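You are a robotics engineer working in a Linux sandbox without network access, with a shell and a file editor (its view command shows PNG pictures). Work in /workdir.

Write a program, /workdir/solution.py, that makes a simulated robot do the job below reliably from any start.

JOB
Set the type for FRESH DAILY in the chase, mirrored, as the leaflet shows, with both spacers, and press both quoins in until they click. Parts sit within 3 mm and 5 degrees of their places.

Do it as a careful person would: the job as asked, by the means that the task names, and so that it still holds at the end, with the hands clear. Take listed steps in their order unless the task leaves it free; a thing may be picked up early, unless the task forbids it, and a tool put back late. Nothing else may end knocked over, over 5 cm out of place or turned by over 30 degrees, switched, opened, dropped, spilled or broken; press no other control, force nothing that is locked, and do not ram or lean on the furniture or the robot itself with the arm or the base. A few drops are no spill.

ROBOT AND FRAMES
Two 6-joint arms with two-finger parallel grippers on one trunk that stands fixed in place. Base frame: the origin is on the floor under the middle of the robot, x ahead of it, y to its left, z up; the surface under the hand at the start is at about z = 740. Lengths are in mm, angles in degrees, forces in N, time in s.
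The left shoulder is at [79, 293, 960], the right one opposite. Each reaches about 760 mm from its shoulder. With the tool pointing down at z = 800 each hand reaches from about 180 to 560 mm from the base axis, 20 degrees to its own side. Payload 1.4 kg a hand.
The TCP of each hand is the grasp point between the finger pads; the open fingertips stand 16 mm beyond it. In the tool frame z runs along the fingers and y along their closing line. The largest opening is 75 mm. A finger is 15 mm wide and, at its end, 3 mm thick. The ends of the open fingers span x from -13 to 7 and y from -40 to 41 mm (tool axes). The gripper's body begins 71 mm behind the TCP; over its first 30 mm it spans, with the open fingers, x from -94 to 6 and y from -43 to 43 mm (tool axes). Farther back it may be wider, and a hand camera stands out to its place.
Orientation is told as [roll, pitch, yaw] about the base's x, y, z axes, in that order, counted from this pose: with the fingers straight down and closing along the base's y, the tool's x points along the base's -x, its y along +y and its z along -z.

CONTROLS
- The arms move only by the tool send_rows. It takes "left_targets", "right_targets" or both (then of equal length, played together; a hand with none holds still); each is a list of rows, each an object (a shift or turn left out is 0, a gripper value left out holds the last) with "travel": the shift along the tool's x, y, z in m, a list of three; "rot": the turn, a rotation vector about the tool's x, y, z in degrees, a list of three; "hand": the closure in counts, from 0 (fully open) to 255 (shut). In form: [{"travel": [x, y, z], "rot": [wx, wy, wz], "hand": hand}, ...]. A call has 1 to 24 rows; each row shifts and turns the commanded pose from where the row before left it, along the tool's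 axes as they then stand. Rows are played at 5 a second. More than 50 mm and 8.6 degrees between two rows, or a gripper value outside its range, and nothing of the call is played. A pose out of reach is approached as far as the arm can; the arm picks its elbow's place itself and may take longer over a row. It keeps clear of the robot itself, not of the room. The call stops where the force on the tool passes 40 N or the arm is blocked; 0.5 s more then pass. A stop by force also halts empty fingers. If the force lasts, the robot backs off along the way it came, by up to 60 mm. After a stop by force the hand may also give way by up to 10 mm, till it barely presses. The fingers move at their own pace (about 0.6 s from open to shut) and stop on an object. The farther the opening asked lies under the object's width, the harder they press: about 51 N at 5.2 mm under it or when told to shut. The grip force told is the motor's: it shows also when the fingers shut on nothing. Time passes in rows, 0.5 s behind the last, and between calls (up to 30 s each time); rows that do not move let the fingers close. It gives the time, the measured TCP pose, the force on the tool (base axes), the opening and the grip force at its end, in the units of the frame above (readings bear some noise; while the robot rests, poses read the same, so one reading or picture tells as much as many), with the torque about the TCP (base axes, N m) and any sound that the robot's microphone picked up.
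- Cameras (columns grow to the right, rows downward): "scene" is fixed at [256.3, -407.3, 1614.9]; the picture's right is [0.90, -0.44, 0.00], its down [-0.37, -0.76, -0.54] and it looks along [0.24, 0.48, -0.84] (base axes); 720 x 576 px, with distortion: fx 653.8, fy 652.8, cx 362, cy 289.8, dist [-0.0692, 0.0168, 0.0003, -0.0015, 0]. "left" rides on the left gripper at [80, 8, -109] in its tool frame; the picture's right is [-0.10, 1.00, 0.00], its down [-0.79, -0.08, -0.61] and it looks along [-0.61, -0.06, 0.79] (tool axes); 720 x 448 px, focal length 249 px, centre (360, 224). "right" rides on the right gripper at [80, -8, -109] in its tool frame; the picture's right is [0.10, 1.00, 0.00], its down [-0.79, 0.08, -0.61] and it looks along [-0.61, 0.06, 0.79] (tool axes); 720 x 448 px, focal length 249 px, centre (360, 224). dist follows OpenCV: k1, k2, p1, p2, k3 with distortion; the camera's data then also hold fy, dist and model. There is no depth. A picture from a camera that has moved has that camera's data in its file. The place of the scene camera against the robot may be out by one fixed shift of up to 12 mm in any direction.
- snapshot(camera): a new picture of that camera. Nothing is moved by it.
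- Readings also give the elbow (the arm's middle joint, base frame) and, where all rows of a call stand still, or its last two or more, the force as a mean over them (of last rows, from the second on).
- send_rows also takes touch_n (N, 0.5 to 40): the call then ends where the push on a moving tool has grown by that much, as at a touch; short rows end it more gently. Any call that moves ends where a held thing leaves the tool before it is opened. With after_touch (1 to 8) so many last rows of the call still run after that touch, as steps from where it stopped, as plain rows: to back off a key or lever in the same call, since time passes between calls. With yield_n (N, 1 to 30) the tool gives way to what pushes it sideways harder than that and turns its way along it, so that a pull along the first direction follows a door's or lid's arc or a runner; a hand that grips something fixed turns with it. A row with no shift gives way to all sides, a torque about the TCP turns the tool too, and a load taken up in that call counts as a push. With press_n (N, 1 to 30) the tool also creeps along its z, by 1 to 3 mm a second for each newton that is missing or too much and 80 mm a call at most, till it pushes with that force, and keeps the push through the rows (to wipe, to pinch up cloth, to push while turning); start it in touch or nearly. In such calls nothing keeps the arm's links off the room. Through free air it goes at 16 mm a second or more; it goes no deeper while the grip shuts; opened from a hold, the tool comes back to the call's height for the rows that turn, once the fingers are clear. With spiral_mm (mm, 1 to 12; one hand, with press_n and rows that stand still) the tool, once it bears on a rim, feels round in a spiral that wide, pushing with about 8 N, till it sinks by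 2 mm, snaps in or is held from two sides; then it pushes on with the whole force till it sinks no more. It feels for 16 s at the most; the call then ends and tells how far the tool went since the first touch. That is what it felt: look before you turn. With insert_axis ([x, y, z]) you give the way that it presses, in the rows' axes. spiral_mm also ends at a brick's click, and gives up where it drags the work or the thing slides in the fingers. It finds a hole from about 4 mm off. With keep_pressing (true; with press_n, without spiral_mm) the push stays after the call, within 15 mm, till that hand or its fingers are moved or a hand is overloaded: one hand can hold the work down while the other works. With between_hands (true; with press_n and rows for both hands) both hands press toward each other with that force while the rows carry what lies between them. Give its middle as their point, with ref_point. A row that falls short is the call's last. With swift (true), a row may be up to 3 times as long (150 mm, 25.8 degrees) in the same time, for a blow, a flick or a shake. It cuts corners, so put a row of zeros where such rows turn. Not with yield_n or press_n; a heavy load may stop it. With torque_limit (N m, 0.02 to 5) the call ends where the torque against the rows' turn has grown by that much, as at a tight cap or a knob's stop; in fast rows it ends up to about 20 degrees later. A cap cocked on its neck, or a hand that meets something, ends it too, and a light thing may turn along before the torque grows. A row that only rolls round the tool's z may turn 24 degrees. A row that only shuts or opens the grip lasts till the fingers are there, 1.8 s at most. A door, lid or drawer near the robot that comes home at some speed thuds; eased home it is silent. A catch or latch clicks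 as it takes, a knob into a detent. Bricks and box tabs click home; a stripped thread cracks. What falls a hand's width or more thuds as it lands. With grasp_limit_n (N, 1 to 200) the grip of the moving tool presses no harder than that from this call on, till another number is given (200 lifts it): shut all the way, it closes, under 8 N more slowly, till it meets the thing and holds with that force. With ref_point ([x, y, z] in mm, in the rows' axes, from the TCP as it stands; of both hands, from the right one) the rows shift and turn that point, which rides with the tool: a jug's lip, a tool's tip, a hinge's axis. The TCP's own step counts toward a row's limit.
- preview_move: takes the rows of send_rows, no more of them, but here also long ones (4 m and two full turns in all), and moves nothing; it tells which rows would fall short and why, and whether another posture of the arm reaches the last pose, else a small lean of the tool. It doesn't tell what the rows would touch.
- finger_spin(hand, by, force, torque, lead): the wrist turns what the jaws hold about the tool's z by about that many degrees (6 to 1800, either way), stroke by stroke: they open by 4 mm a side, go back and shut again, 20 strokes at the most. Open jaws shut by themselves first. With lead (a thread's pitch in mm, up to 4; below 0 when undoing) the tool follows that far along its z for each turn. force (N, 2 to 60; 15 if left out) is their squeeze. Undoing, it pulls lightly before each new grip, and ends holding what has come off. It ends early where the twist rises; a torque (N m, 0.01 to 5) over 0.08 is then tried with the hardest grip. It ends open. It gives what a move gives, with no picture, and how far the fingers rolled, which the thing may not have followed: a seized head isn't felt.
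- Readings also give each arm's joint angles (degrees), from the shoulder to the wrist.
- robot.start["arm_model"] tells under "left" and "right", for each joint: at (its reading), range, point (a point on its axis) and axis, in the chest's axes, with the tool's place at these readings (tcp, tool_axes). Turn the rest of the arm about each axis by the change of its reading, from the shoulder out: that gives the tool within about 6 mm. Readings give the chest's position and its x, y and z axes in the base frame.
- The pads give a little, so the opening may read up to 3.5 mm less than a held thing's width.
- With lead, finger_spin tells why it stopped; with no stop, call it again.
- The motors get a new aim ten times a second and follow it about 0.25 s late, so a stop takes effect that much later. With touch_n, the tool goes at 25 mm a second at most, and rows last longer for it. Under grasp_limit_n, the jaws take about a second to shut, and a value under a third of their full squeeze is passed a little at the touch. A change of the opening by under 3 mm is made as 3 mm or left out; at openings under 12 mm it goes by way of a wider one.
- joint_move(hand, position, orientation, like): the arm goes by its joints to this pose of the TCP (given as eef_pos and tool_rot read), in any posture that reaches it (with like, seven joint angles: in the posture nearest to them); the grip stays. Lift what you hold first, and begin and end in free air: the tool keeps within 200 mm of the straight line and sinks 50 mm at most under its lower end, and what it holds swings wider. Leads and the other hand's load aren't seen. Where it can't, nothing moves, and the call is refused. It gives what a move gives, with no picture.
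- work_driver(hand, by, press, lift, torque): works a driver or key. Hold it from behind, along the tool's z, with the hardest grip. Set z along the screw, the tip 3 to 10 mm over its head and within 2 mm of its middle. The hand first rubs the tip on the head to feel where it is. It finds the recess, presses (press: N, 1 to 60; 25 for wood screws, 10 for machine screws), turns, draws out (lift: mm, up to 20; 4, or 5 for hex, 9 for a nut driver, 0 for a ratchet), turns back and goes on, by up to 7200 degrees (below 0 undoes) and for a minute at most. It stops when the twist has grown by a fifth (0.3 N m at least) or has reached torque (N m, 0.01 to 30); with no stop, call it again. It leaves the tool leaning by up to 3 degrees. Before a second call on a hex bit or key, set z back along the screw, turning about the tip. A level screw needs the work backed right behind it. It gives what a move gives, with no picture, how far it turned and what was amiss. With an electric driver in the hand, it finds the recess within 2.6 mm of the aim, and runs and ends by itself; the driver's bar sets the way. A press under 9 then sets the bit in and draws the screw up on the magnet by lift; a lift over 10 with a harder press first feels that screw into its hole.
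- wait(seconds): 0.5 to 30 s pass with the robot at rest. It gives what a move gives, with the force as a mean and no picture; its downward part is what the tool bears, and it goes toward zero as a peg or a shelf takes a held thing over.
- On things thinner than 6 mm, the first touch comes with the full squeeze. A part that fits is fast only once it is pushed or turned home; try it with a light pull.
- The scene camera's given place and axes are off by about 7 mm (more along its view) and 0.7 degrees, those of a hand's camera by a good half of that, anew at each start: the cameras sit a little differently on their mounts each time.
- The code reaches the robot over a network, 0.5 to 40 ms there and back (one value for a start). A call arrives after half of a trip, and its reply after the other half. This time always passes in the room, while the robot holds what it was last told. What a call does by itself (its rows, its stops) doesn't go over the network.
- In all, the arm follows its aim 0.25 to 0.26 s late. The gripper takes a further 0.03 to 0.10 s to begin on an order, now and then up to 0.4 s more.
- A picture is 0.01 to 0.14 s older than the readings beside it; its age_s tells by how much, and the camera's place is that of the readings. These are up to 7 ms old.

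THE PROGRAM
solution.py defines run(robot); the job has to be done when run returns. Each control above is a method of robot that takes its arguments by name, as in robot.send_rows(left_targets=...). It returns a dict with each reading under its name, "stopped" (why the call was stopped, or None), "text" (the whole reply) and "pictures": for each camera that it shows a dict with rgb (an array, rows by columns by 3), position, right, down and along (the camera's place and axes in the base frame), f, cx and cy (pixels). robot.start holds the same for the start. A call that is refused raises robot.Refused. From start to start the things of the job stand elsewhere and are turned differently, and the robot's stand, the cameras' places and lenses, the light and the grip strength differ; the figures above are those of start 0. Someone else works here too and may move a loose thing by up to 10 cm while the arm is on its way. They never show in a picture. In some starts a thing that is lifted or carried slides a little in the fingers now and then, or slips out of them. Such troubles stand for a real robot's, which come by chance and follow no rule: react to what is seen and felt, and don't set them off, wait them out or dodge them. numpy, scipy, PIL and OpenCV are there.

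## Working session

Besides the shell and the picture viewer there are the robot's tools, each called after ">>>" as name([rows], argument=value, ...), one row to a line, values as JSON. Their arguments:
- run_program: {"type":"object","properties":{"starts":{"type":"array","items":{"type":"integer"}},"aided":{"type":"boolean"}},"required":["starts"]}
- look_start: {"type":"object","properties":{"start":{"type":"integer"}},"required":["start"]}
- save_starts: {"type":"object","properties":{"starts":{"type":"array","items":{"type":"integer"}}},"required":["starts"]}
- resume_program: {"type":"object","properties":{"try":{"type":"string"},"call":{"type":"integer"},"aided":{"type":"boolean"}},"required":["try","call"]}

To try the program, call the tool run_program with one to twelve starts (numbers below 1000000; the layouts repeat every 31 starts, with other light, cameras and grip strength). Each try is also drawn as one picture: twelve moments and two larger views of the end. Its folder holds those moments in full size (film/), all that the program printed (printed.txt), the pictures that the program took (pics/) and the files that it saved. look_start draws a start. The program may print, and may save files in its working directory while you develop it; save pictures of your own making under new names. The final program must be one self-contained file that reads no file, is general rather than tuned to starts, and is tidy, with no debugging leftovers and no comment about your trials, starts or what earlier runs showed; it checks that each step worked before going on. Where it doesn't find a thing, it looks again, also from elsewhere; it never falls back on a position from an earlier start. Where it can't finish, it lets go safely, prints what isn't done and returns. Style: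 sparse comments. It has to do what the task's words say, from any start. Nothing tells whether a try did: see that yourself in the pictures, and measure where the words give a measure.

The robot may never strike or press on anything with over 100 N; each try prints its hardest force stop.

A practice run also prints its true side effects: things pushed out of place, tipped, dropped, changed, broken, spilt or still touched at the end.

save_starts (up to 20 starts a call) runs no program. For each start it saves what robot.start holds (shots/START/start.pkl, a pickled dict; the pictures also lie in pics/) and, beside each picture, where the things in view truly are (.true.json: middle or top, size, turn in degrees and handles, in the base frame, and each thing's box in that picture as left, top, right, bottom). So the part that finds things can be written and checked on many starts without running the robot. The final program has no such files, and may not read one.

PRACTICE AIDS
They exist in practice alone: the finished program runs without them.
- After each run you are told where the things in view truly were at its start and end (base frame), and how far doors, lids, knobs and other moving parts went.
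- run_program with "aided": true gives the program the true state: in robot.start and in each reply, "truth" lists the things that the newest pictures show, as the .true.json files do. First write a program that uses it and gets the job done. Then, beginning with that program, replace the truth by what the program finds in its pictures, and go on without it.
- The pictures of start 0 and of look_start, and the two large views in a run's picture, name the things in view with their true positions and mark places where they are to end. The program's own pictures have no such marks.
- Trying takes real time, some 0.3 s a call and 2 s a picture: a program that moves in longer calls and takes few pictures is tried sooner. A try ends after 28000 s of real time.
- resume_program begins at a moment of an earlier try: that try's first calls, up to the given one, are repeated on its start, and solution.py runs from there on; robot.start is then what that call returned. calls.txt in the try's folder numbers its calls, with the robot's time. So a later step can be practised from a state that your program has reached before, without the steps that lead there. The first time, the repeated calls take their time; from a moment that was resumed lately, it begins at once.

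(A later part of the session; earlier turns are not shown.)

```bash
cd /workdir; cat src/60_scene.py src/70_plan.py
```

```text
# ---------------------------------------------------------------- what is known of the table

CELL = 10.0
CELLS = np.stack(np.meshgrid(np.arange(150, 900, CELL), np.arange(-520, 560, CELL), TABLE, indexing="ij"), -1)[:, :, 0]
LEAFLET_LEAN = 28.0


def mismatch(thing, pose):
    """Distance and angle between a thing and a pose, whichever way round it fits best."""
    steps = np.array([between(thing.pose @ S, pose) for S in thing.shape.symmetries])
    return norm(steps[0, :3]), norm(steps[:, 3:]).min()


def agreement(things):
    return (sum(t.seen * t.support for t in things) + 2) / (sum(t.seen for t in things) + 4)


class Scene:
    def __init__(self):
        self.chase = None
        self.loose, self.placed, self.walls = [], [], []
        self.bare = np.zeros(CELLS.shape[:2], bool)

    @property
    def forme(self):
        return [self.chase, *self.placed] if self.chase else []

    @property
    def things(self):
        return self.forme + self.loose

    def in_view(self, view, share=0.7):
        return [t for t in self.loose if view.sharpness(t.place) > 0.35 and view.sees(t.corners()).mean() >= share]

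    def align(self, view, groups, radius):
        """Roughly lay the groups of things over the picture by moving the view."""
        matches = [(*best_shift(view, group, self.things, radius), 1 + 2 * (self.chase in group)) for group in groups]
        matches = [match for match in matches if match[2] > 0.15]
        if not matches:
            return
        shifts, points, scores, weights = map(np.array, zip(*matches))
        targets, prior = view.project(points) + shifts, view.pose
        info = stiffness([radius / 4] * 3 + [radius / 16] * 3)
        for scale in np.geomspace(radius, 4, 8):
            miss, *nudged = view.project(points + 0.01 * np.eye(4, 3, -1)[:, None]) - targets
            slope = np.moveaxis(nudged - miss, 0, -1) * -100
            A = np.concatenate([slope, np.radians(np.cross((points - view.place)[:, None], slope))], -1).reshape(-1, 6)
            weight = np.repeat(scores * weights / (1 + (norm(miss) / scale) ** 2) ** 2, 2)
            gradient = A.T @ (weight * miss.ravel()) + info @ between(prior, view.pose)
            view.pose = moved(view.pose, -np.linalg.solve(A.T @ (weight[:, None] * A) + info, gradient))

    def fit(self, view, play):
        """Fit the view, and the loose things within their play; tells how well the picture bears that out."""
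        loose = self.in_view(view)
        before = [t.pose for t in loose]
        for thing in loose:
            thing.info = stiffness([play, play, 0.01, 0.01, 0.01, 3])
        view.info = stiffness([5, 5, 5, 2, 2, 2])
        adjust([view], loose + self.forme, self.loose)
        for thing, pose in zip(loose, before):
            if thing.support < 0.35:
                thing.pose = pose
        return agreement(loose + self.forme)

    def guesses(self, view, radius):
        """Sets the view to one likely pose after another."""
        prior, forme = view.pose, [self.forme] * bool(self.chase)
        loose = [[t] for t in sorted(self.in_view(view), key=lambda t: -view.sharpness(t.place))]
        for groups, rise in ((loose + forme, 0), (forme, 0), (loose[:3], 0), ([], 0), (forme or loose, 7), (forme or loose, -7)):
            view.pose = shift(z=rise) @ prior
            self.align(view, groups, radius)
            yield view.pose

    def register(self, view, radius):
        before, trials = [t.pose for t in self.loose], []
        for _ in self.guesses(view, radius):
            trials.append((self.fit(view, 2), view.pose))
            for thing, pose in zip(self.loose, before):
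                thing.pose = pose
            if trials[-1][0] > 0.68:
                break
        view.pose = max(trials, key=lambda trial: trial[0])[1]
        self.fit(view, 2)

    def look(self, arm, radius=30):
        """Take a picture, find out where the hand is, and bring the list of things up to date."""
        view = arm.picture()
        self.register(view, radius)
        if not any(t.support > 0.4 for t in self.in_view(view) + self.forme):
            view.pose = arm.pose @ arm.mount
            self.merge(view)
            self.fit(view, 30)
        if not self.chase:
            self.note_chase(view)
        self.merge(view)
        self.fit(view, 2)
        arm.locate(view, learn=sum(t.seen * (t.support > 0.4) for t in self.in_view(view) + self.forme) > 100)
        for quoin in (t for t in self.in_view(view, 1) if t.kind == "quoin" and t.support > 0.4):
            quoin.boss += boss_evidence(view, quoin)
            if quoin.boss < 0:
                quoin.pose, quoin.boss = quoin.pose @ shift(z=-BOSS) @ turn("x", 180), -quoin.boss
        near = norm(CELLS - view.place) < 2.6 * (view.place[2] - TABLE)
        self.bare |= near & view.sees(CELLS) & (view.shows(CELLS, BARE) > 0.5)
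        return view

    def measure_forme(self, view):
        for thing in self.placed:
            thing.info = stiffness([1.5, 1.5, 0.02, 0.02, 0.02, 2])
        view.info = stiffness([2, 2, 2, 1, 1, 1])
        adjust([view], self.forme, self.loose)

    def note_chase(self, view):
        chase = find_chase(view)
        if chase:
            yaw = (heading(chase.pose[:3, 0]) + 90) % 180 - 90
            place = view.ground(view.project(chase.place), TABLE)
            self.chase = Thing("chase", shift(*place) @ turn("z", yaw))
            self.chase.info = LEVEL
            self.fit(view, 5)

    def merge(self, view):
        gone = [t for t in self.in_view(view, 1) if t.support < 0.25 and t.seen > 15]
        for new in find_parts(view, self.forme):
            old = min(self.loose, key=lambda t: norm(t.place - new.place), default=None)
            if old and norm(old.place - new.place) < 15:
                same = old.kind == new.kind and (mismatch(old, new.pose)[1] < 15 or old.kind == "quoin"
                                                 and mismatch(old, new.pose @ turn("x", 180))[1] < 15)
                better = new.clarity * new.score ** 3 > old.clarity * old.score ** 3
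                if same and better:
                    old.clarity, old.score = new.clarity, new.score
                if old not in gone and (same or not better):
                    continue
                self.loose.remove(old)
            self.loose.append(new)
        self.loose = [t for t in self.loose if t not in gone]

    def track(self, arm):
        """Take a picture after a small move and find out where the hand is."""
        view, trials = arm.picture(), []
        setting = arm.held and norm(self.chase.place - arm.held.place) < 130
        things = self.forme + ([] if setting else self.in_view(view, 0.25))
        for _ in itertools.chain([view.pose], self.guesses(view, 24)):
            view.info = stiffness([2.5, 2.5, 2.5, 0.6, 0.6, 0.6])
            adjust([view], things, self.loose, (7, 4, 2.5, 1.5))
            trials.append((agreement(things), view.pose))
            if trials[-1][0] > 0.6:
                break
        else:
            view.pose = max(trials, key=lambda trial: trial[0])[1]
            adjust([view], things, self.loose, (2.5, 1.5))
        if agreement(things) < 0.35:
            raise Mishap("the picture does not show what it should")
        arm.locate(view)
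        return view

    def note_leaflet(self):
        """Put a leaning wall where the bare table ends behind the chase."""
        bare = cv2.morphologyEx(np.uint8(self.bare), cv2.MORPH_OPEN, np.ones((3, 3))) > 0
        ends = CELLS[len(bare) - 1 - bare[::-1].argmax(0), np.arange(bare.shape[1])][bare.any(0)]
        guesses = self.chase.pose @ shift(np.arange(90, 230, 4)[:, None]) @ turn("z", np.arange(-24, 25, 2))
        local = carry(inv(guesses.reshape(-1, 4, 4)), ends)
        close = ramp(abs(local[..., 0]), 14, 4) * (abs(local[..., 1]) < 300)
        best = close.sum(1).argmax()
        span = local[best, close[best] > 0, 1]
        if len(span) > 8:
            middle, half = span.max() - 215, np.array([40, 245, 170])
            pose = guesses.reshape(-1, 4, 4)[best] @ shift(y=middle) @ turn("y", LEAFLET_LEAN) @ shift(half[0], 0, half[2])
            self.walls = [Thing("leaflet", pose, bar_shape(half, BRIGHT))]

    def free_spots(self, part, anchors):
        """For each anchor, a place near it with room for the part and the fingers."""
        things = [t for t in self.things if t is not part] + self.walls
        table = self.bare | (clearance(CELLS[:, :, None] + 3 * UP, self.things + [part]) < 20)
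        table = cv2.morphologyEx(np.uint8(table), cv2.MORPH_CLOSE, np.ones((3, 3)))
        free = np.pad(table & (clearance(CELLS[:, :, None] + 3 * UP, things) > 3), 1)
        room = cv2.distanceTransform(free, cv2.DIST_L2, 5)[1:-1, 1:-1] * CELL - 5 - norm(part.shape.half[:2])
        merit = np.where(room > 5, 6 * np.minimum(room, 35), -np.inf)
        best = {np.argmax(merit - norm(CELLS[..., :2] - anchor[:2])) for anchor in anchors}
        return [CELLS.reshape(-1, 3)[i] for i in sorted(best) if room.flat[i] > 5]
# ---------------------------------------------------------------- planning grasps and regrasps

TILTS = (-40, -30, -20, -10, 0, 10, 20, 27, 34, 41, 48, 54)
SHALLOW, DEEP = 7.0, 12.0
PICK_SPARE, PUT_SPARE = 14, 4
MOST_DROP = 8.0
TRANSFER_COST = 8.0

Transfer = collections.namedtuple("Transfer", "arm grasp width pick put final")


def rest_of(pose):
    return max(RESTS, key=lambda rest: rest[2, :3] @ pose[2, :3])


def grasps_of(shape, rest):
    """Hand poses in a part's frame with their width and cost, for the part lying in this way."""
    half = abs(rest[:3, :3]) @ shape.half
    for yaw in (0, 90, 180, 270):
        along, across = half[:2] if yaw % 180 == 0 else half[1::-1]
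        deep = min(DEEP, 2 * half[2] - 5)
        holds = [(deep, x) for x in ((0, -15, 15, -30, 30) if along > 25 else (0, -0.35 * along, 0.35 * along))]
        holds += [(SHALLOW, 0)] if deep == DEEP else []
        for tilt, (depth, x) in itertools.product(TILTS, holds if across < 22 else ()):
            centring = np.clip(depth * np.tan(np.radians(tilt - 21)) / 2, -0.3 * along, 0.3 * along)
            tip = shift(x + centring, 0, half[2] - depth + 5.4 * abs(np.sin(np.radians(tilt))))
            cost = ((tilt - 3) / 28) ** 2 + 2.5 * abs(x) / along + (depth < deep)
            yield inv(rest) @ turn("z", yaw) @ tip @ turn("y", -tilt) @ DOWN @ inv(TIP), round(2 * across), cost


def leaning(pose, shape, axis, angle):
    """The pose turned about one of its level axes or the upright, its lowest point as high as before."""
    rest = rest_of(pose)
    turned = pose @ inv(rest) @ turn(axis, angle) @ rest
    return shift(z=(abs(turned[2, :3]) - abs(pose[2, :3])) @ shape.half) @ turned


def variants(pose, shape, axes, angles, price):
    yield pose, 0.0
    for axis, angle, sign in itertools.product(axes, angles, (1, -1)):
        yield leaning(pose, shape, axis, sign * angle), price * angle


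class Stations:
    """Poses at which a part may be taken or let go, with the cost of each arm and grasp there."""

    def __init__(self, planner, entries):
        self.planner = planner
        self.nodes, self.poses, price, self.spare = map(np.array, zip(*entries))
        self.checked = np.zeros(len(price), bool)
        self.costs = np.full((len(planner.arms), len(price), len(planner.grasps)), np.inf, np.float32)
        height = np.einsum("pk,gkj->pgj", self.poses[:, 2], planner.grasps)
        lowest = (height[..., :3] @ HAND_TIPS.T).min(-1) + height[..., 3] - TABLE
        pose, grasp = np.nonzero(lowest > 9)
        tools = self.poses[pose] @ planner.grasps[grasp]
        tilt = np.degrees(np.arctan2(-tools[:, 2, 0], -tools[:, 2, 2]))
        fussy = (self.nodes[pose] == planner.GOAL) * (0.45 if planner.part.kind in TYPE_CASE else 0.9)
        poor_view = fussy * np.maximum(abs(tilt + 5) - 17, 0)
        for costs, arm in zip(self.costs, planner.arms):
            costs[pose, grasp] = price[pose] + arm.strain(tools) + poor_view + 3 * ramp(lowest[pose, grasp], 20, 9)

    def check(self, index):
        """Add the cost of coming near other things at one pose."""
        planner, spare = self.planner, self.spare[index]
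        self.checked[index] = True
        least, ample = (0.3, 2.5) if spare == PUT_SPARE else (1.5, 7)
        for width in np.unique(planner.widths):
            rows = np.flatnonzero((planner.widths == width) & np.isfinite(self.costs[:, index]).any(0))
            local = hand_points(width, spare)
            points = carry(self.poses[index] @ planner.grasps[rows], local)
            tips = local[:, 2] > -10
            gap = np.min([clearance(points[:, tips], planner.obstacles), clearance(points[:, ~tips], planner.obstacles) - 4,
                          clearance(points, planner.scene.walls) - 4], 0)
            fits = (gap > least) & (points[..., 2].min(1) > TABLE + 2.5)
            self.costs[:, index, rows] += np.where(fits, 3 * ramp(gap, ample, least) ** 2, np.inf)


class Planner:
    """Finds the cheapest chain of grasps that takes a part to its goal, if need be by way of the table."""

    START, GOAL = 0, 1

    def __init__(self, scene, arms, part, goal):
        self.scene, self.arms, self.part, self.goal = scene, arms, part, goal
        self.obstacles = [t for t in scene.things if t is not part]
        self.holder = next((arm for arm in arms if arm.held is part), None)
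        now = rest_of(part.pose)
        self.rests = [now]
        if all((now @ S)[2, 2] < 0.5 for S in part.shape.symmetries):
            self.rests += [RESTS[0]] + ([RESTS[1], RESTS[4]] if now[2, 2] < -0.5 else [])
        grasps = [grasp for rest in self.rests for grasp in grasps_of(part.shape, rest)]
        if self.holder:
            grasps.append((inv(self.holder.grip), round(2 * abs(self.holder.grip[1, :3]) @ part.shape.half), 0))
        self.grasps, self.widths, self.prices = map(np.array, zip(*grasps))
        self.prices = np.tile(self.prices, (len(arms), 1))
        for failed in part.failures:
            alike = np.einsum("gij,ij->g", self.grasps[:, :3, :3], failed.grasp[:3, :3])
            self.prices[arms.index(failed.arm)] += 3 * ramp(alike, 2.7, 3)

    def ends(self):
        pose, shape = self.part.pose, self.part.shape
        starts = [*variants(pose, shape, "xy", (8, 16), 0.45), *list(variants(pose, shape, "z", (12, 24, 36), 0.4))[1:]]
        picks = [(self.START, pose, price, PICK_SPARE) for pose, price in starts]
        puts = [(self.GOAL, shift(z=drop) @ pose @ S, price + 0.3 * drop, PUT_SPARE)
                for pose, price in variants(self.goal, shape, "y" * (self.part.kind == "long spacer"), (4, 8, 12), 0.6)
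                for S in shape.symmetries for drop in np.linspace(0, MOST_DROP, 5)]
        return picks, puts

    def stopovers(self):
        place, shape = self.part.place, self.part.shape
        anchors = [place, *np.array([(400, 0), (300, 0), (450, 130), (450, -130), (380, 280), (380, -280)])]
        poses = [shift(*spot + abs(rest[2, :3]) @ shape.half * UP) @ turn("z", yaw) @ rest
                 for spot in self.scene.free_spots(self.part, anchors) for yaw in range(0, 360, 30) for rest in self.rests]
        picks = [(node, pose, 0, PICK_SPARE) for node, pose in enumerate(poses, 2)]
        puts = [(node, leant, price + norm(pose[:3, 3] - place) / 500, PICK_SPARE) for node, pose in enumerate(poses, 2)
                for leant, price in variants(pose, shape, "xy" * (len(self.rests) > 1), (12,), 0.15)]
        return picks, puts

    def search(self, picks, puts):
        picks, puts = Stations(self, picks), Stations(self, puts)
        for _ in range(400):
            to_go = np.full(max(picks.nodes.max(), self.GOAL) + 1, np.inf, np.float32)
            to_go[self.GOAL] = 0
            for _ in range(5):
                onward = puts.costs + to_go[puts.nodes, None]
                whole = picks.costs + (onward.min(1) + self.prices + TRANSFER_COST)[:, None]
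                np.minimum.at(to_go, picks.nodes, whole.min((0, 2)))
            if self.holder:
                whole[:, picks.nodes == self.START] = np.inf
                arm = self.arms.index(self.holder)
                whole[arm, 0, -1] = to_go[self.START] = onward[arm, :, -1].min() + TRANSFER_COST
                picks.checked[0] = True
            if np.isinf(to_go[self.START]):
                break
            node, route, settled = self.START, [], True
            while node != self.GOAL:
                rows = np.flatnonzero(picks.nodes == node)
                arm, row, grasp = np.unravel_index(whole[:, rows].argmin(), whole[:, rows].shape)
                pick, put = rows[row], onward[arm, :, grasp].argmin()
                node = puts.nodes[put]
                route.append(Transfer(self.arms[arm], self.grasps[grasp], self.widths[grasp],
                                      picks.poses[pick], puts.poses[put], node == self.GOAL))
                for stations, index in ((picks, pick), (puts, put)):
                    if not stations.checked[index]:
                        stations.check(index)
                        settled = False
            if settled:
                return route, to_go[self.START]
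        return [], np.inf

    def route(self):
        picks, puts = self.ends()
        route, cost = self.search(picks, puts)
        if cost > 2 * TRANSFER_COST + 3:
            more_picks, more_puts = self.stopovers()
            route = self.search(picks + more_picks, puts + more_puts)[0] or route
        return route


def pointing(scene, arms, spot, ways):
    """The arm and the pose of its shut fingertips that best reach a spot and go on from it by these ways."""
    yaws, tilts = np.array(list(itertools.product(range(0, 360, 15), TILTS))).T
    tips = shift(*spot) @ turn("z", yaws + heading(scene.chase.pose[:3, 0])) @ turn("y", -tilts) @ DOWN
    points = carry(tips @ inv(TIP), hand_points(0, 0))
    gap = np.min([clearance(points + way, scene.things + scene.walls) for way in (0, *ways)], 0)
    price = ((tilts + 5) / 20) ** 2 + 6 * ramp(gap, 5, 0) ** 2 + 99 * (gap < -1.5) + (yaws % 90 > 0)
    costs = np.array([price + arm.strain(tips @ inv(TIP)) for arm in arms])
    arm, best = np.unravel_index(costs.argmin(), costs.shape)
    if costs[arm, best] > 99:
        raise Mishap("the fingers cannot get there")
    return arms[arm], tips[best]
```

```bash
cd /workdir; cat src/80_job.py; cat dev/build.sh dev/hook.py dev/tr.sh dev/t2.sh
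```

```text
# ---------------------------------------------------------------- the job

ROW_X, QUOIN_X = 27.65, 23.2
SHORT_SPACER_Y, LONG_SPACER_Y, QUOIN_Y = -53.4, 19.75, -69.9


class Slot:
    """A place in the chase, the way that its part is closed up after setting, and that part."""

    def __init__(self, kind, x, y, snug):
        self.kind, self.snug, self.part, self.done = kind, np.array([*snug, 0.0]), None, False
        self.pose = shift(x, y, BED + SHAPES[kind].half[2])


def layout():
    """The slots in the leaflet's order."""
    slots = [Slot("short spacer", 0, SHORT_SPACER_Y, (0, -2)), Slot("long spacer", 0, LONG_SPACER_Y, (0, 0))]
    for word, x in (("FRESH", ROW_X), ("DAILY", -ROW_X)):
        widths = np.array([TYPE_CASE[letter][0] for letter in word])
        start = SHORT_SPACER_Y + SHAPES["short spacer"].half[1]
        gap = (CHASE_IN[1] - start - widths.sum()) / (len(word) + 1)
        for letter, y in zip(word, start + np.cumsum(widths + gap) - widths / 2):
            slots.append(Slot(letter, x, y, (0, 0) if letter == word[-1] else (0, -3)))
    return slots + [Slot("quoin", x, QUOIN_Y, (0, 0)) for x in (QUOIN_X, -QUOIN_X)]


FLOOR = TABLE + BED
CRUISE, HOVER = 62.0, 45.0
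OFFSETS = PATCH[4:-4, 4:-4] * 0.15


def weights(tolerances, axes=np.eye(3)):
    return np.kron(np.eye(2), axes.T) / np.array(tolerances, float)[:, None]


def sole(part):
    """Points round the bottom of a part."""
    rest = rest_of(part.pose)
    a, b, c = abs(rest[:3, :3]) @ part.shape.half
    ring = np.array([(a, b, -c), (-a, b, -c), (-a, -b, -c), (a, -b, -c)])
    return carry(part.pose @ inv(rest), np.linspace(ring, np.roll(ring, 1, 0), 10, endpoint=False).reshape(-1, 3))


class Ledge:
    """The top of a wall or a part that another part has to get past on its way down."""

    def __init__(self, thing, planes):
        top = planes[planes[:, 2].argmax()]
        self.thing, self.sides = thing, planes[abs(planes[:, 2]) < 0.5]
        middle = np.linalg.lstsq(planes[:, :3], -planes[:, 3], rcond=None)[0]
        self.top = middle[2] - top @ np.r_[middle, 1]

    def beside(self, points):
        return (points @ self.sides[:, :3].T + self.sides[:, 3]).max(-1)

    def margin(self, points, way):
        return self.beside(points + np.maximum(points[..., 2:] - self.top, 0) * way).min(-1)


def best_entry(points, way, ledges, wanted):
    """The level shift with which the points best clear the ledges going that way, and their margins then."""
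    best = np.zeros(3)
    for pitch in (0.6, 0.08):
        offsets = best + pitch * PATCH[14:-14, 14:-14].reshape(-1, 3)
        margins = np.array([ledge.margin(points + offsets[:, None], way) for ledge in ledges])
        index = np.argmin((np.maximum(np.reshape(wanted, (-1, 1)) - margins, 0) ** 2).sum(0) + 0.01 * norm(offsets) ** 2)
        best = offsets[index]
    return best, margins[:, index]


class Doubt:
    """How a held part may truly sit against what the camera makes of it, narrowed down each time it meets a ledge."""

    def __init__(self, ray):
        draws = np.random.default_rng(0).normal(size=(3000, 7)) * np.linspace(0, 1.6, 3000)[:, None]
        draws[:, 0] *= 1.4
        self.steps = draws[:, 1:] * (0.3, 0.3, 0.3, 0.5, 0.5, 0.3) + np.outer(draws[:, 0], np.r_[1.5 * ray, 0, 0, 0])
        self.costs = norm(draws) ** 2

    def pose(self, part):
        return moved(part.pose, self.steps[self.costs.argmin()])

    def blocked(self, part, ledges):
        points = sole(part)
        points = points + self.steps[:, None, :3] + np.cross(np.radians(self.steps[:, None, 3:]), points - part.place)
        beside = np.array([ledge.beside(points) for ledge in ledges])
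        above = np.array([points[..., 2] - ledge.top for ledge in ledges])
        apart = np.hypot(np.maximum(beside + 0.15, 0) / 0.15, above / 0.4).min((0, 2))
        sunk = np.maximum(-np.maximum(beside, above), 0).max((0, 2)) / 0.4
        self.costs = self.costs + np.minimum(apart ** 2 + sunk ** 2, 16)


class Compositor:
    def __init__(self, robot):
        self.arms = [Arm(robot, name) for name in SIDE]
        self.scene = Scene()
        self.slots = layout()
        self.at_work = set(self.arms)

    def raised(self, arm, pose):
        points = hand_points(round(arm.opening), 0)
        if arm.held:
            points = np.vstack([points, carry(arm.grip, CORNERS * arm.held.shape.half)])
        pose = shift(z=max(0, TABLE + CRUISE - carry(pose, points)[:, 2].min())) @ pose
        return shift(x=min(0, clearance(carry(pose, points), self.scene.walls) - 20) + max(0, 20 - plate_gap(pose))) @ pose

    def travel(self, arm, pose):
        """Go up, across over the top of the parts, and down."""
        path = arm.line(arm.pose, self.raised(arm, arm.pose), 18)
        arm.residue = np.eye(4)
        start, end = arm.pose_at(path[-1]), self.raised(arm, pose)
        a, b = path[-1], arm.joints(end)[0]
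        count = 2 + int(max(norm(between(start, end)[:3]) / 38, norm(b - a) / 9))
        for t in np.linspace(0, 1, count + 1)[1:]:
            passing = arm.pose_at(a + t * (b - a))
            passing[2, 3] = start[2, 3] + t * (end[2, 3] - start[2, 3])
            path.append(arm.joints(self.raised(arm, passing))[0])
        arm.follow(path + arm.line(end, pose, 12))

    def park(self, arm):
        self.travel(arm, shift(300, 420 * arm.side, 970) @ turn("z", 25 * arm.side) @ DOWN)
        self.at_work.discard(arm)

    def engage(self, arm):
        for other in self.at_work - {arm}:
            self.park(other)
        self.at_work.add(arm)

    def survey(self):
        for arm in self.arms[::-1]:
            self.engage(arm)
            for x, y, tilt in ((290, 250, -5), (440, 250, 15), (440, 30, 15), (290, 50, -5)):
                self.travel(arm, shift(x, y * arm.side + 30, 940) @ turn("y", -tilt) @ DOWN)
                self.scene.look(arm, 44)

    def watch(self, arm):
        view = self.scene.track(arm)
        if arm.held:
            self.check_grip(arm, view)
        return view

    def check_grip(self, arm, view):
        """Measure how the part sits between the fingers."""
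        part, fits = arm.held, []
        if arm.opening < 6:
            raise Mishap(f"{part.kind} slipped out of the fingers")
        for play, reaches in ((0.6, (3, 2, 1.5)), (6, (14, 9, 6, 4, 2.5, 1.5))):
            part.pose = arm.pose @ arm.grip
            part.info = stiffness([play, 0.2, play, 0.3, 2 * play, 0.3], arm.pose[:3, :3], (arm.pose @ TIP)[:3, 3] - part.place)
            adjust([view], [part], self.scene.things, reaches)
            fits.append((part.support - 0.1 * len(fits), part.pose))
            if part.support > 0.6:
                break
        support, pose = max(fits, key=lambda fit: fit[0])
        if support > 0.3:
            arm.grip = inv(arm.pose) @ pose
        part.pose = arm.pose @ arm.grip

    def steer(self, arm, target, scale, tries):
        """Bring the held part, or else the fingertips, to the target by sight; tells the miss in tolerances."""
        for left in range(tries, -1, -1):
            pivot = arm.held.pose if arm.held else arm.pose @ TIP
            error = between(pivot, target)
            miss = abs(scale @ error).max()
            if miss < 1 + 0.08 * (tries - left) or not left:
                return miss
            if norm(error[:3]) > 8 or norm(error[3:]) > 5:
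                arm.go(target @ inv(pivot) @ arm.pose, 6)
            else:
                arm.trim(pivot, target, scale)
            self.watch(arm)

    def take(self, part, transfer):
        """Grip the part; tells whether it still lay as planned."""
        arm, planned = transfer.arm, part.pose
        hold = inv(part.pose) @ transfer.pick @ transfer.grasp @ TIP
        self.engage(arm)
        self.travel(arm, shift(z=HOVER) @ transfer.pick @ transfer.grasp)
        arm.set_opening(75)
        self.scene.look(arm)
        if part not in self.scene.loose or max(mismatch(part, planned)) > 6:
            return False
        arm.set_opening(transfer.width + PICK_SPARE)
        target = part.pose @ hold
        axes = turn("z", heading(target[:3, 1]) - 90)[:3, :3]
        self.steer(arm, shift(z=18) @ target, weights([3, 2.2, 4, 1.5, 2, 2], axes), 4)
        if part.seen > 20 and part.support < 0.2:
            raise Mishap(f"{part.kind} is no longer where it was")
        if self.steer(arm, target, weights([1.3, 1.6, 1.0, 1.5, 2.2, 2.5], axes), 8) > 2.5:
            raise Mishap(f"the fingers did not get round {part.kind}")
        grip = inv(arm.pose) @ part.pose
        arm.set_opening(0)
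        if not -5 < arm.opening - transfer.width < 1.5:
            arm.set_opening(max(arm.opening + 8, transfer.width + PICK_SPARE))
            raise Mishap(f"{part.kind} was not gripped by its faces")
        across = grip[:3, abs(inv(transfer.grasp)[1, :3]).argmax()]
        squared = Rotation.align_vectors([(0, np.sign(across[1]), 0)], [across])[0].as_matrix()
        arm.held, arm.grip = part, frame(squared @ grip[:3, :3], grip[:3, 3] * (1, 0, 1))
        self.scene.loose.remove(part)
        return True

    def release(self, arm, spare):
        part = arm.held
        width = 2 * abs(arm.grip[1, :3]) @ part.shape.half
        arm.set_opening(width + spare)
        arm.held = None
        arm.go(shift(z=HOVER) @ arm.pose, 8)
        arm.set_opening(75)

    def bring(self, transfer, height):
        arm = transfer.arm
        self.travel(arm, shift(z=height) @ transfer.put @ inv(arm.grip))
        self.check_grip(arm, self.scene.look(arm))

    def put_down(self, transfer):
        arm, part = transfer.arm, transfer.arm.held
        self.bring(transfer, HOVER)
        self.steer(arm, shift(z=7) @ transfer.put, weights([4, 4, 4, 3, 3, 5]), 3)
        self.steer(arm, transfer.put, weights([5, 5, 1.5, 3, 3, 6]), 4)
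        self.release(arm, PICK_SPARE)
        part.pose = settled(part, TABLE)
        self.scene.loose.append(part)
        self.scene.look(arm)

    def ledges(self, points):
        ledges = [Ledge(thing, planes) for thing in self.scene.forme for planes in thing.solids()]
        return [ledge for ledge in ledges if ledge.margin(points, -UP) < 6]

    def lower_in(self, arm, target):
        """Get the held part's bottom below the rim, the last stretch by the shoulder alone, whose arc is sure."""
        part = arm.held

        def at(level):
            return shift(z=level - Thing(part.kind, target).bottom) @ target

        def entry(level, way, ledges, wanted):
            offset, margins = best_entry(sole(Thing(part.kind, at(level))), way, ledges, wanted)
            return shift(*offset) @ at(level), margins

        ledges = self.ledges(sole(Thing(part.kind, target)))
        tall = np.array([ledge.top > FLOOR + 18 for ledge in ledges])
        if tall.any():
            self.steer(arm, entry(FLOOR + 34, -UP, ledges, np.where(tall, 4.5, -2))[0], weights([3, 2, 3.5, 1.3, 1.3, 1.3]), 5)
        self.steer(arm, entry(FLOOR + 18, -UP, ledges, np.where(tall, 3, -1))[0], weights([3, 2.5, 3.5, 1.2, 1.2, 1.2]), 5)
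        doubt = Doubt(unit(part.place - (arm.pose @ arm.mount)[:3, 3]))
        leeway, angle = 0.3, np.degrees(0.45 / part.shape.half.max())
        for _ in range(40):
            pose = doubt.pose(part)
            points = sole(Thing(part.kind, pose))
            slope = arm.slopes(pose)[:3, 1]
            way = slope / -slope[2]
            level = min(points[:, 2].min(), FLOOR + 18)
            aim, best = entry(level, way, ledges, np.where(tall, 1.0, 1.4))
            margins = np.array([ledge.margin(points, way) for ledge in ledges])
            error = between(pose, aim)
            if (margins > np.minimum(best, 1) - leeway)[~tall].all() and norm(error[:2]) < 3 and norm(error[3:]) < 3.5:
                height, leeway = part.place[2], 0.3
                drop = max(points[:, 2].max() - (TABLE + RIM - 4), 5)
                arm.jog(np.eye(6)[1] * max(drop / -slope[2], 0.7))
                self.watch(arm)
                if sole(Thing(part.kind, doubt.pose(part)))[:, 2].max() < TABLE + RIM - 2:
                    return doubt
                if height - part.place[2] < 1 and arm.urge[1] > 0.5:
                    doubt.blocked(part, ledges)
                    self.lift_off(arm)
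            else:
                leeway += 0.07
                scale = weights([0.45, 0.45, 3, 2.5 * angle, 2.5 * angle, angle])
                scale[:2, 2] = way[:2] / 0.45
                arm.trim(pose, aim, scale)
                self.watch(arm)
        raise Mishap(f"{part.kind} would not go in")

    def lift_off(self, arm):
        start = arm.q[1]
        for _ in range(5):
            if arm.q[1] > start - 0.35:
                arm.jog(-0.3 * np.eye(6)[1])
        self.watch(arm)

    def set_in(self, transfer, slot):
        arm, part = transfer.arm, transfer.arm.held
        self.bring(transfer, HOVER)
        doubt = self.lower_in(arm, transfer.put)
        target = shift(*part.place - doubt.pose(part)[:3, 3] + 2 * UP) @ transfer.put
        angle = np.degrees(0.7 / part.shape.half.max())
        self.steer(arm, target, weights([1.1, 1.1, 1.8, 3, 3, angle]), 7)
        if slot.snug.any():
            arm.trim(part.pose, shift(*target[:2, 3] - part.place[:2] + slot.snug[:2]) @ part.pose, weights([1, 1, 2, 9, 9, angle]))
            self.watch(arm)
        if part.kind == "quoin":
            for force in (5, 10, 18, 28):
                print(force, arm.push(-force * UP).split("\n")[:2])
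                self.watch(arm)
        self.release(arm, PUT_SPARE)
        part.pose = settled(part, FLOOR)
        self.scene.placed.append(part)
        self.scene.measure_forme(self.scene.look(arm))

    def poke(self, spot, ways):
        """Bring the shut fingertips of the better placed hand to a spot in the chase."""
        arm, tip = pointing(self.scene, self.arms, spot, ways)
        self.engage(arm)
        self.travel(arm, shift(z=HOVER) @ tip @ inv(TIP))
        arm.set_opening(0)
        self.scene.look(arm)
        self.steer(arm, shift(z=16) @ tip, weights([2, 2, 4, 3, 3, 3]), 4)
        self.steer(arm, tip, weights([1.8, 1.8, 1.8, 4, 4, 4]), 6)
        return arm

    def withdraw(self, arm):
        arm.go(shift(z=HOVER) @ arm.pose, 8)
        arm.set_opening(75)
        self.scene.measure_forme(self.scene.look(arm))

    def make_room(self, slot):
        """Push back a neighbour that narrows the slot."""
        empty = Thing(slot.kind, self.scene.chase.pose @ slot.pose)
        for _ in range(2):
            ledges = self.ledges(sole(empty))
            margins = best_entry(sole(empty), -UP, ledges, 1.4)[1]
            margins += [9 * (ledge.thing is self.scene.chase) for ledge in ledges]
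            if margins.min() > 0.45:
                return
            sides = ledges[margins.argmin()].sides
            face = sides[np.argmax(sides @ np.r_[empty.place, 1])]
            spot = empty.place - (face @ np.r_[empty.place, 1] - 9) * face[:3]
            arm = self.poke(np.r_[spot[:2], FLOOR + 5], [-5 * face[:3]])
            for _ in range(2):
                arm.push(-2.5 * face[:3])
            self.watch(arm)
            arm.go(shift(*3 * face[:3]) @ arm.pose)
            self.withdraw(arm)

    def recover(self):
        for arm in self.at_work:
            if arm.held and arm.opening < 6:
                arm.held = None
            arm.go(self.raised(arm, arm.pose), 12)
            if not arm.held:
                arm.set_opening(75)
            self.scene.look(arm)

    def compose(self, slot):
        for _ in range(10):
            held = [arm.held for arm in self.arms if arm.held]
            parts = held or [t for t in self.scene.loose if t.kind == slot.kind]
            route = []
            try:
                if not parts:
                    self.survey()
                    continue
                if not held:
                    self.make_room(slot)
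                part = max(parts, key=lambda t: t.score)
                route = Planner(self.scene, self.arms, part, self.scene.chase.pose @ slot.pose).route()
                if not route:
                    return False
                if held or self.take(part, route[0]):
                    if route[0].final:
                        self.set_in(route[0], slot)
                        slot.part, slot.done = part, True
                        return True
                    self.put_down(route[0])
            except Mishap as mishap:
                print(f"Trying again: {mishap}")
                if route:
                    part.failures.append(route[0])
                self.recover()
        return False

    def work(self):
        if not self.scene.chase:
            self.survey()
            self.scene.note_leaflet()
        for slot in self.slots:
            if not slot.done and not self.compose(slot):
                print(f"Not done: {slot.kind}")
                break
        for arm in list(self.at_work):
            self.park(arm)


def settled(part, floor):
    """The pose in which a part comes to lie flat."""
    rest = rest_of(part.pose)
    yaw = heading((part.pose @ inv(rest))[:3, 0])
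    return shift(*sole(part).mean(0)[:2], floor + abs(rest[2, :3]) @ part.shape.half) @ turn("z", yaw) @ rest


def run(robot):
    Compositor(robot).work()
#!/bin/bash
# usage: build.sh [maxcalls] [extra.py]   (no args: final program)
cd /workdir
python3 - "$@" <<'P'
import glob,sys
s='\n\n'.join(open(f).read().strip('\n')+'\n' for f in sorted(glob.glob('src/*.py')))
if sys.argv[1:]:
    s+=f'\n_MAXCALLS = {sys.argv[1]}\n'+open('dev/hook.py').read()+''.join(open(f).read() if f.endswith('.py') else '\n_RESUME=(%r,%s)\n'%tuple(f.split(':')) for f in sys.argv[2:])
open('solution.py','w').write(s);compile(s,'s','exec');print(s.count('\n'),'lines')
P


# ---- development hooks
import pickle, time, traceback
np.set_printoptions(suppress=True, precision=1, linewidth=220)
_T = open('trace.txt', 'w', buffering=1); _V = []; _J = []; _N = [0]; _C = []
def _p(*a, **k): print(*a, file=_T, **k)
def _wrap(cls, name, before=None, after=None):
    f = getattr(cls, name)
    def g(*a, **k):
        s = before(*a, **k) if before else None
        try: r = f(*a, **k)
        except Mishap as e:
            if not hasattr(e, 'seen'): e.seen = 1; _p('  MISHAP in', name, e)
            raise
        try:
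            if after: after(r, s, *a, **k)
        except Exception as e: _p('HOOK', name, e)
        return r
    setattr(cls, name, g)
def _rel(sc, t):
    T = inv(sc.chase.pose) @ t.pose; T = min((T @ S for S in t.shape.symmetries), key=lambda M: -np.trace(M))
    d = between(np.eye(4), T); d[2] -= BED + t.shape.half[2]; return d
def _rec(tag):
    def f(view, s, sc, arm, *a):
        _V.append(dict(n=_N[0], tag=tag, arm=arm.name, pose=view.pose, q=arm.q, mount=arm.mount, opening=arm.opening, hand=view.riders[0].pose, balance=arm.balance,
                       things=[(t.kind, t.pose, t.support, t.seen) for t in sc.things], nforme=len(sc.forme), held=arm.held and (arm.held.kind, arm.held.pose), truth=_N[1:]))
        if tag == 'look': _p(f'  #{_N[0]} look {arm.name} t={arm.reply["clock"]:.0f} corr', between(s, arm.pose), ' '.join(f'{t.kind[0]}{t.support*10:.0f}' for t in sc.in_view(view) + sc.forme[:1]), 'n', len(sc.loose))
        else: _p(f'    #{_N[0]} corr', between(s, arm.pose), f'ch{sc.chase.support:.2f}/{sc.chase.seen:.0f}', end='' if arm.held else '\n')
    return f
_wrap(Scene, 'look', lambda sc, arm, *a: arm.pose, _rec('look'))
_wrap(Scene, 'track', lambda sc, arm: arm.pose, _rec('track'))
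def _grip(r, s, c, arm, view):
    _V[-1]['held'] = (arm.held.kind, arm.held.pose); d = between(s, arm.grip)
    _p(f' grip{arm.held.support:.2f}', d[[0, 2, 4]], 'at', _rel(c.scene, arm.held), 'F', np.array(arm.reply[arm.name + '_force']).round())
_wrap(Compositor, 'check_grip', lambda c, arm, view: arm.grip, _grip)
_wrap(Compositor, 'steer', None, lambda r, s, c, arm, target, *a, **k: _p(f'   steer miss {r:.1f}', between(arm.held.pose if arm.held else arm.pose @ TIP, target)))
_wrap(Arm, 'jog', lambda arm, *a, **k: arm.q, lambda r, s, arm, change: _p('      jog', change, arm.q - s))
_wrap(Arm, 'play', lambda arm, *a, **k: arm.q, lambda r, s, arm, cmds, **k: _J.append((_N[0], arm.name, s, np.array(cmds), arm.q, arm.neutral.copy(), arm.friction.copy(), np.r_[arm.reply[arm.name + '_force'], arm.reply[arm.name + '_moment']])))
_wrap(Arm, 'push', None, lambda r, s, arm, f: _p('   PUSH', f, 'read', _J[-2][-1][:3], 'moved', between(forward(arm.side, _J[-2][2]), forward(arm.side, _J[-2][4]))))
_wrap(Doubt, 'blocked', None, lambda r, s, d, *a: _p('   BLOCKED', d.steps[d.costs.argmin()], round(d.costs.min())))
_wrap(Scene, 'measure_forme', None, lambda r, s, sc, *a: _p('SET', ' '.join(f'{t.kind[0]}{_rel(sc, t)[[0, 1, 5]]}{t.support*10:.0f}' for t in sc.placed)))
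def _desc(t):
    a, b = t.pick @ t.grasp, t.put @ t.grasp; f = lambda T: round(np.degrees(np.arctan2(-T[2, 0], -T[2, 2]))); l = lambda T: round(np.degrees(np.arccos(min(1, abs(T[2, :3]).max()))))
    return f"{t.arm.name} w{t.width} tilt {f(a)}/{l(t.pick)}>{f(b)}/{l(t.put)} from {t.pick[:3, 3]} to {t.put[:3, 3]}"
_wrap(Planner, 'route', None, lambda r, s, p: _p('PLAN', p.part.kind, ' ; '.join(map(_desc, r))))
_wrap(Compositor, '__init__', None, lambda r, s, c, *a: _C.append(c))
class _P(pickle.Pickler):
    def persistent_id(s, o):
        if isinstance(o, _Robot): return 'robot'
        if isinstance(o, Shape):
            for k, v in SHAPES.items():
                if v is o: return 'S' + k
        if isinstance(o, type) and globals().get(o.__name__) is o: return 'C' + o.__name__
class _U(pickle.Unpickler):
    def persistent_load(s, i): return s.robot if i == 'robot' else SHAPES[i[1:]] if i[0] == 'S' else globals()[i[1:]]
def _save(c, slot, *a): _p(f'STATE {_N[0]} {slot.kind}'); _P(open(f'state{_N[0]}.pkl', 'wb')).dump(c)
_wrap(Compositor, 'compose', _save)
_RESUME = None
class _Stop(Exception): pass
class _Robot:
    def __init__(s, r): s.r = r; s.start = r.start; s.Refused = r.Refused
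    def __getattr__(s, name):
        def f(**k):
            if _N[0] >= _MAXCALLS: raise _Stop()
            _N[0] += 1; r = getattr(s.r, name)(**k)
            if 'truth' in r: _N[1:] = [r['truth']]
            if r['stopped'] or any(w in r['text'] for w in ('click', 'thud', 'sound', 'heard', 'out of reach')): _p('  TEXT', _N[0], r['stopped'], [l for l in r['text'].split('\n') if not l.startswith(('left_', 'right_', 'chest', 'clock'))])
            return r
        return f
_run = run
def run(robot):
    try:
        if _RESUME:
            u = _U(open('/workdir/runs/%s/state%d.pkl' % _RESUME, 'rb')); u.robot = _Robot(robot); c = u.load(); _N[0] = _RESUME[1]; _C.append(c); c.work()
        else: _run(_Robot(robot))
    except _Stop: print('stopped by limit')
    except Exception: e = "\n".join(l for l in traceback.format_exc().split("\n") if "^^" not in l and "~~" not in l); _p(e[-900:]); print(e[-200:])
    finally:
        pickle.dump(dict(V=_V, J=_J), open('log.pkl', 'wb')); print('cpu', round(time.process_time()))
#!/bin/bash
# compact trace: tr.sh run from to (call numbers)
awk -v a=${2:-0} -v b=${3:-99999} '{ if (match($0,/#[0-9]+/)) n=substr($0,RSTART+1,RLENGTH-1)+0; if (n>=a && n<=b) print }' /workdir/runs/$1*/trace.txt | sed -E 's/(#[0-9]+) corr \[[^]]*\]/\1/; s/(grip[0-9.]+) \[[^]]*\]/\1/; s/ F \[[^]]*\]//; s/-0\. /0 /g; s/([0-9])\. /\1 /g' | tr -s ' ' | sed -E 's/\[ /[/g; s/ \]/]/g; s/(^|[^0-9])0\./\1./g'
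#!/bin/bash
/workdir/dev/tr.sh "$@" | paste -sd' ' | sed -E 's/ (#|PLAN|SET|MISHAP|TEXT|PUSH|BLOCKED)/\n\1/g; s/ch(\.[0-9]+)\/[0-9]+/c\1/g; s/grip\./g./g' | tr -s ' ' | cut -c1-${W:-140}
```

```bash
cd /workdir; dev/tr.sh 019_start21 | grep "STATE\|PLAN\|MISHAP\|PUSH\|BLOCKED\|TEXT" | cut -c1-260; echo; dev/tr.sh 019_start21 | grep "^SET" | tail -1; echo ======; dev/tr.sh 019_start0 | grep "STATE\|PLAN\|MISHAP\|PUSH\|BLOCKED\|TEXT" | cut -c1-260;  dev/tr.sh 019_start0 | grep "^SET" | tail -1
```

```text
STATE 20 short spacer
PLAN short spacer right w14 tilt 10/0>10/0 from [537 -220.1 746.5] to [435.4 -83.5 754.5]
PLAN short spacer right w14 tilt 0/0>0/0 from [570.5 -178.4 746.5] to [435.4 -83.5 754.5]
STATE 73 long spacer
PLAN long spacer left w18 tilt 10/0>10/0 from [301.8 -101.2 746.5] to [437.6 -10.4 754.4]
STATE 112 F
PLAN F right w22 tilt 10/0>10/0 from [381 95.1 753.8] to [463.6 -66.1 761.8]
STATE 149 R
PLAN R left w36 tilt 20/0>20/0 from [500 181 753.8] to [464.3 -41.8 761.8]
STATE 187 E
PLAN E right w36 tilt 10/0>10/0 from [381.1 -161 753.8] to [465.1 -16.5 761.8]
STATE 247 S
PLAN S left w36 tilt 10/0>10/0 from [276.9 79.9 753.8] to [465.9 7.8 761.8]
STATE 292 H
 PUSH [-.1 -2.5 0] read [1.3 2.4 4.2] moved [-.5 -8.6 -1.1 -2.1 -.4 -.5]
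 PUSH [-.1 -2.5 0] read [2.5 5.3 3.9] moved [.2 -3 -1.4 -.6 -.1 -.1]
 PUSH [-.1 -2.5 0] read [1 4.5 3.8] moved [1.1 -8.5 -1.6 -1.9 -.7 -.5]
 PUSH [-.1 -2.5 0] read [.6 3.4 3.6] moved [.9 -3.4 -2.1 -.8 -.4 -.1]
PLAN H left w36 tilt 28/8>20/0 from [542.7 -8.6 755.6] to [466.7 34.1 761.8]
STATE 395 D
 PUSH [2.5 -.2 0] read [1.7 3.1 -2.9] moved [13.1 2.9 .6 .6 -3.2 .3]
 PUSH [2.5 -.2 0] read [-.8 2.7 -2.6] moved [3 .3 1 .2 -.6 0]
PLAN D right w36 tilt -10/0>-10/0 from [243.5 1 753.8] to [408.4 -61.9 761.8]
STATE 473 A
PLAN A left w36 tilt 10/0>10/0 from [521.4 96.4 753.8] to [409.3 -33.1 761.8]
STATE 515 I
PLAN I right w36 tilt 0/0>0/0 from [453.4 -292.1 753.8] to [410 -10.3 761.8]
STATE 563 L
PLAN L right w36 tilt 0/0>0/0 from [234.5 143.2 753.8] to [410.6 8.5 761.8]
STATE 627 Y
PLAN Y left w36 tilt 0/0>0/0 from [367.2 317.8 753.8] to [411.4 34.8 761.8]
STATE 689 quoin
 PUSH [.1 2.5 0] read [-3.5 -2.1 -.6] moved [.8 9.2 .6 2.1 -.2 -.2]
 PUSH [.1 2.5 0] read [-4.2 -4.1 -.1] moved [-.2 2.7 .5 .3 -.1 0]
PLAN quoin left w38 tilt -30/0>48/12 from [347 151.2 749] to [300 0 753.6] ; right w38 tilt 0/0>0/0 from [300 0 752.] to [458.1 -100.7 760]
 TEXT 727 stopped in row 6 (left hand): the held thing left the tool; the commanded pose is now the measured one ["left joints allow a turn about the tool's z of: [140.0, -100.0]", 'stopped in row 6 (left hand): the held thing left the tool; the commanded pose
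 MISHAP in play stopped in row 6 (left hand): the held thing left the tool; the commanded pose is now the measured one
PLAN quoin left w38 tilt -30/0>48/12 from [355.1 144.2 749] to [300 0 753.6] ; right w38 tilt 0/0>0/0 from [300 0 752.] to [458.1 -100.7 760]
PLAN quoin right w38 tilt 0/0>0/0 from [298.6 .6 752] to [458.1 -100.7 760]
PLAN quoin right w38 tilt 41/0>-37/12 from [531.6 -113.5 749] to [380 -260 753.6] ; right w38 tilt 0/0>0/0 from [380 -260 752.] to [458.1 -100.7 760]
PLAN quoin right w38 tilt 0/0>0/0 from [389.1 -260.1 752] to [458.1 -100.7 760]
 TEXT 886 None ['right hand out of reach, approached as far as the arm can: row 1 (row 1: joint 4 at its end (1 is at the shoulder); short by 12.0 mm and 2.0 degrees)', "right joints allow a turn about the tool's z of: [.0, -60.0]"]
 MISHAP in play a pose was out of reach
PLAN quoin right w38 tilt 2/3>-1/0 from [510.4 -71.9 794.1] to [458.1 -100.7 762]

SET s[-1.4 -53.2 0]6 l[.5 19.4 .4]10 F[27.6 -35.1 -.1]7 R[27.5 -11.3 0]8 E[27.5 14.3 .2]7 S[27.4 37.7 1.3]7 H[27.4 64.4 -.1]7 D[-28.4 -32.9 -.3]8 A[-28.5 -4.2 .7]7 I[-27.7 17.7 0]8 L[-28.4 36.4 .2]8 Y[-26.9 63.4 .6]8
======
STATE 20 short spacer
PLAN short spacer left w14 tilt 0/0>0/0 from [484 219.2 746.4] to [360 40 746.5] ; right w14 tilt 10/0>10/0 from [360 40 746.5] to [538 -75.9 754.4]
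PLAN short spacer right w14 tilt 10/0>10/0 from [357.5 39.4 746.4] to [538 -75.9 754.4]
STATE 102 long spacer
 PUSH [.1 -2.5 0] read [4.1 3 1.1] moved [-.7 -9.5 -.8 -1.8 .4 -.5]
 PUSH [.1 -2.5 0] read [7.1 5.9 .5] moved [.3 -1.6 0 -.3 0 -.1]
PLAN long spacer right w18 tilt -20/0>-20/0 from [450.6 -174 746.4] to [535.5 -2.8 754.5]
STATE 168 F
 PUSH [-2.5 -.1 0] read [5.8 1.3 3.1] moved [-10.3 3.1 -1.3 .5 2.1 1.1]
 PUSH [-2.5 -.1 0] read [3.9 .9 3.6] moved [-8.3 2 -1.7 .7 1.9 .6]
PLAN F right w22 tilt 27/0>27/0 from [615.7 -201 753.8] to [400 -260 753.8] ; right w36 tilt -20/0>-20/0 from [400 -260 753.8] to [565 -56.7 761.8]
PLAN F right w36 tilt -20/0>-20/0 from [401.4 -259 753.8] to [565 -56.7 761.8]
STATE 263 R
PLAN R left w36 tilt 0/0>0/0 from [327.2 212.4 753.8] to [330 0 753.8] ; right w36 tilt -20/0>-20/0 from [330 0 753.8] to [564.2 -32.4 761.8]
PLAN R right w36 tilt -20/0>-20/0 from [330 .8 753.8] to [564.2 -32.4 761.8]
STATE 326 E
PLAN E right w36 tilt 41/0>41/0 from [619.2 -41 753.8] to [400 -260 753.8] ; right w36 tilt -20/0>-20/0 from [400 -260 753.8] to [563.3 -7.1 761.8]
PLAN E right w24 tilt 34/0>34/0 from [401.2 -260.5 753.8] to [563.3 -7.1 767.8]
STATE 403 S
PLAN S left w36 tilt 48/0>48/0 from [624 72.1 753.8] to [562.5 17.2 761.8]
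STATE 448 H
PLAN H left w28 tilt 27/0>27/0 from [539.5 285.1 753.8] to [561.6 43.5 767.8]
STATE 506 D
 PUSH [2.5 -.1 0] read [-2.3 -.9 -2] moved [19.9 .4 6.3 .7 -4.5 -.3]
 PUSH [2.5 -.1 0] read [1.6 2.7 -1] moved [12.8 1.1 3.4 .7 -2.9 -.1]
 PUSH [2.5 -.3 0] read [1.6 1.1 -3.1] moved [20 .9 6.8 .6 -4.7 .1]
 PUSH [2.5 -.3 0] read [0 1.3 -3.1] moved [7.9 -.4 2.1 -.1 -1.9 -.2]
PLAN D right w27 tilt 20/0>20/0 from [372.8 155.1 753.8] to [509.6 -56.1 761.8]
 BLOCKED [-.6 -.1 .5 0 -.1 -.1] 0
 BLOCKED [-.6 -.1 .5 0 -.1 -.1] 0
STATE 672 A
 PUSH [2.5 -.3 0] read [1.3 1.5 -3.4] moved [20.3 2.4 12.1 .7 -4.3 -.2]
 PUSH [2.5 -.3 0] read [3.4 3.5 -2.9] moved [2.9 -2.3 2.8 -.3 -.5 -.2]
 PUSH [2.5 -.4 0] read [-.2 1.1 -3.3] moved [18.6 -.4 8 .4 -4 -.3]
 PUSH [2.5 -.4 0] read [0 3.2 -3] moved [3.4 -.6 1.7 -.1 -.8 0]
PLAN A left w36 tilt 0/0>0/0 from [442.6 158.3 753.8] to [330 0 753.8] ; right w36 tilt 20/0>20/0 from [330 0 753.8] to [508.7 -27.3 761.8]
 PUSH [2.5 -.3 0] read [2.1 0 -2.3] moved [20.9 -1.4 11 .6 -3.9 -.3]
 PUSH [2.5 -.3 0] read [-2.8 -1 -2.9] moved [19.7 -1.3 13.3 .6 -3.8 -.6]
 PUSH [2.5 -.4 0] read [.3 .9 -3.4] moved [20 -2.3 8.1 .4 -4.3 -.5]
 PUSH [2.5 -.4 0] read [-4.5 -.5 -3.5] moved [3.3 -1.8 2.4 -.2 -.6 -.2]
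PLAN A right w36 tilt 20/0>20/0 from [324.5 5.6 753.8] to [508.7 -27.3 761.8]
PLAN A right w37 tilt 18/4>21/0 from [509.6 -26.1 815.5] to [508.7 -27.3 761.8]
SET s[-1.2 -54.3 -.3]9 l[-7.4 19.6 -10]2 F[28.3 -35.7 .1]7 R[28.2 -11.8 .4]8 E[28.1 13.8 -.1]7 S[27.9 37.3 1.8]7 H[27.7 64.9 .1]8 D[-28.1 -33.2 -.3]8
```

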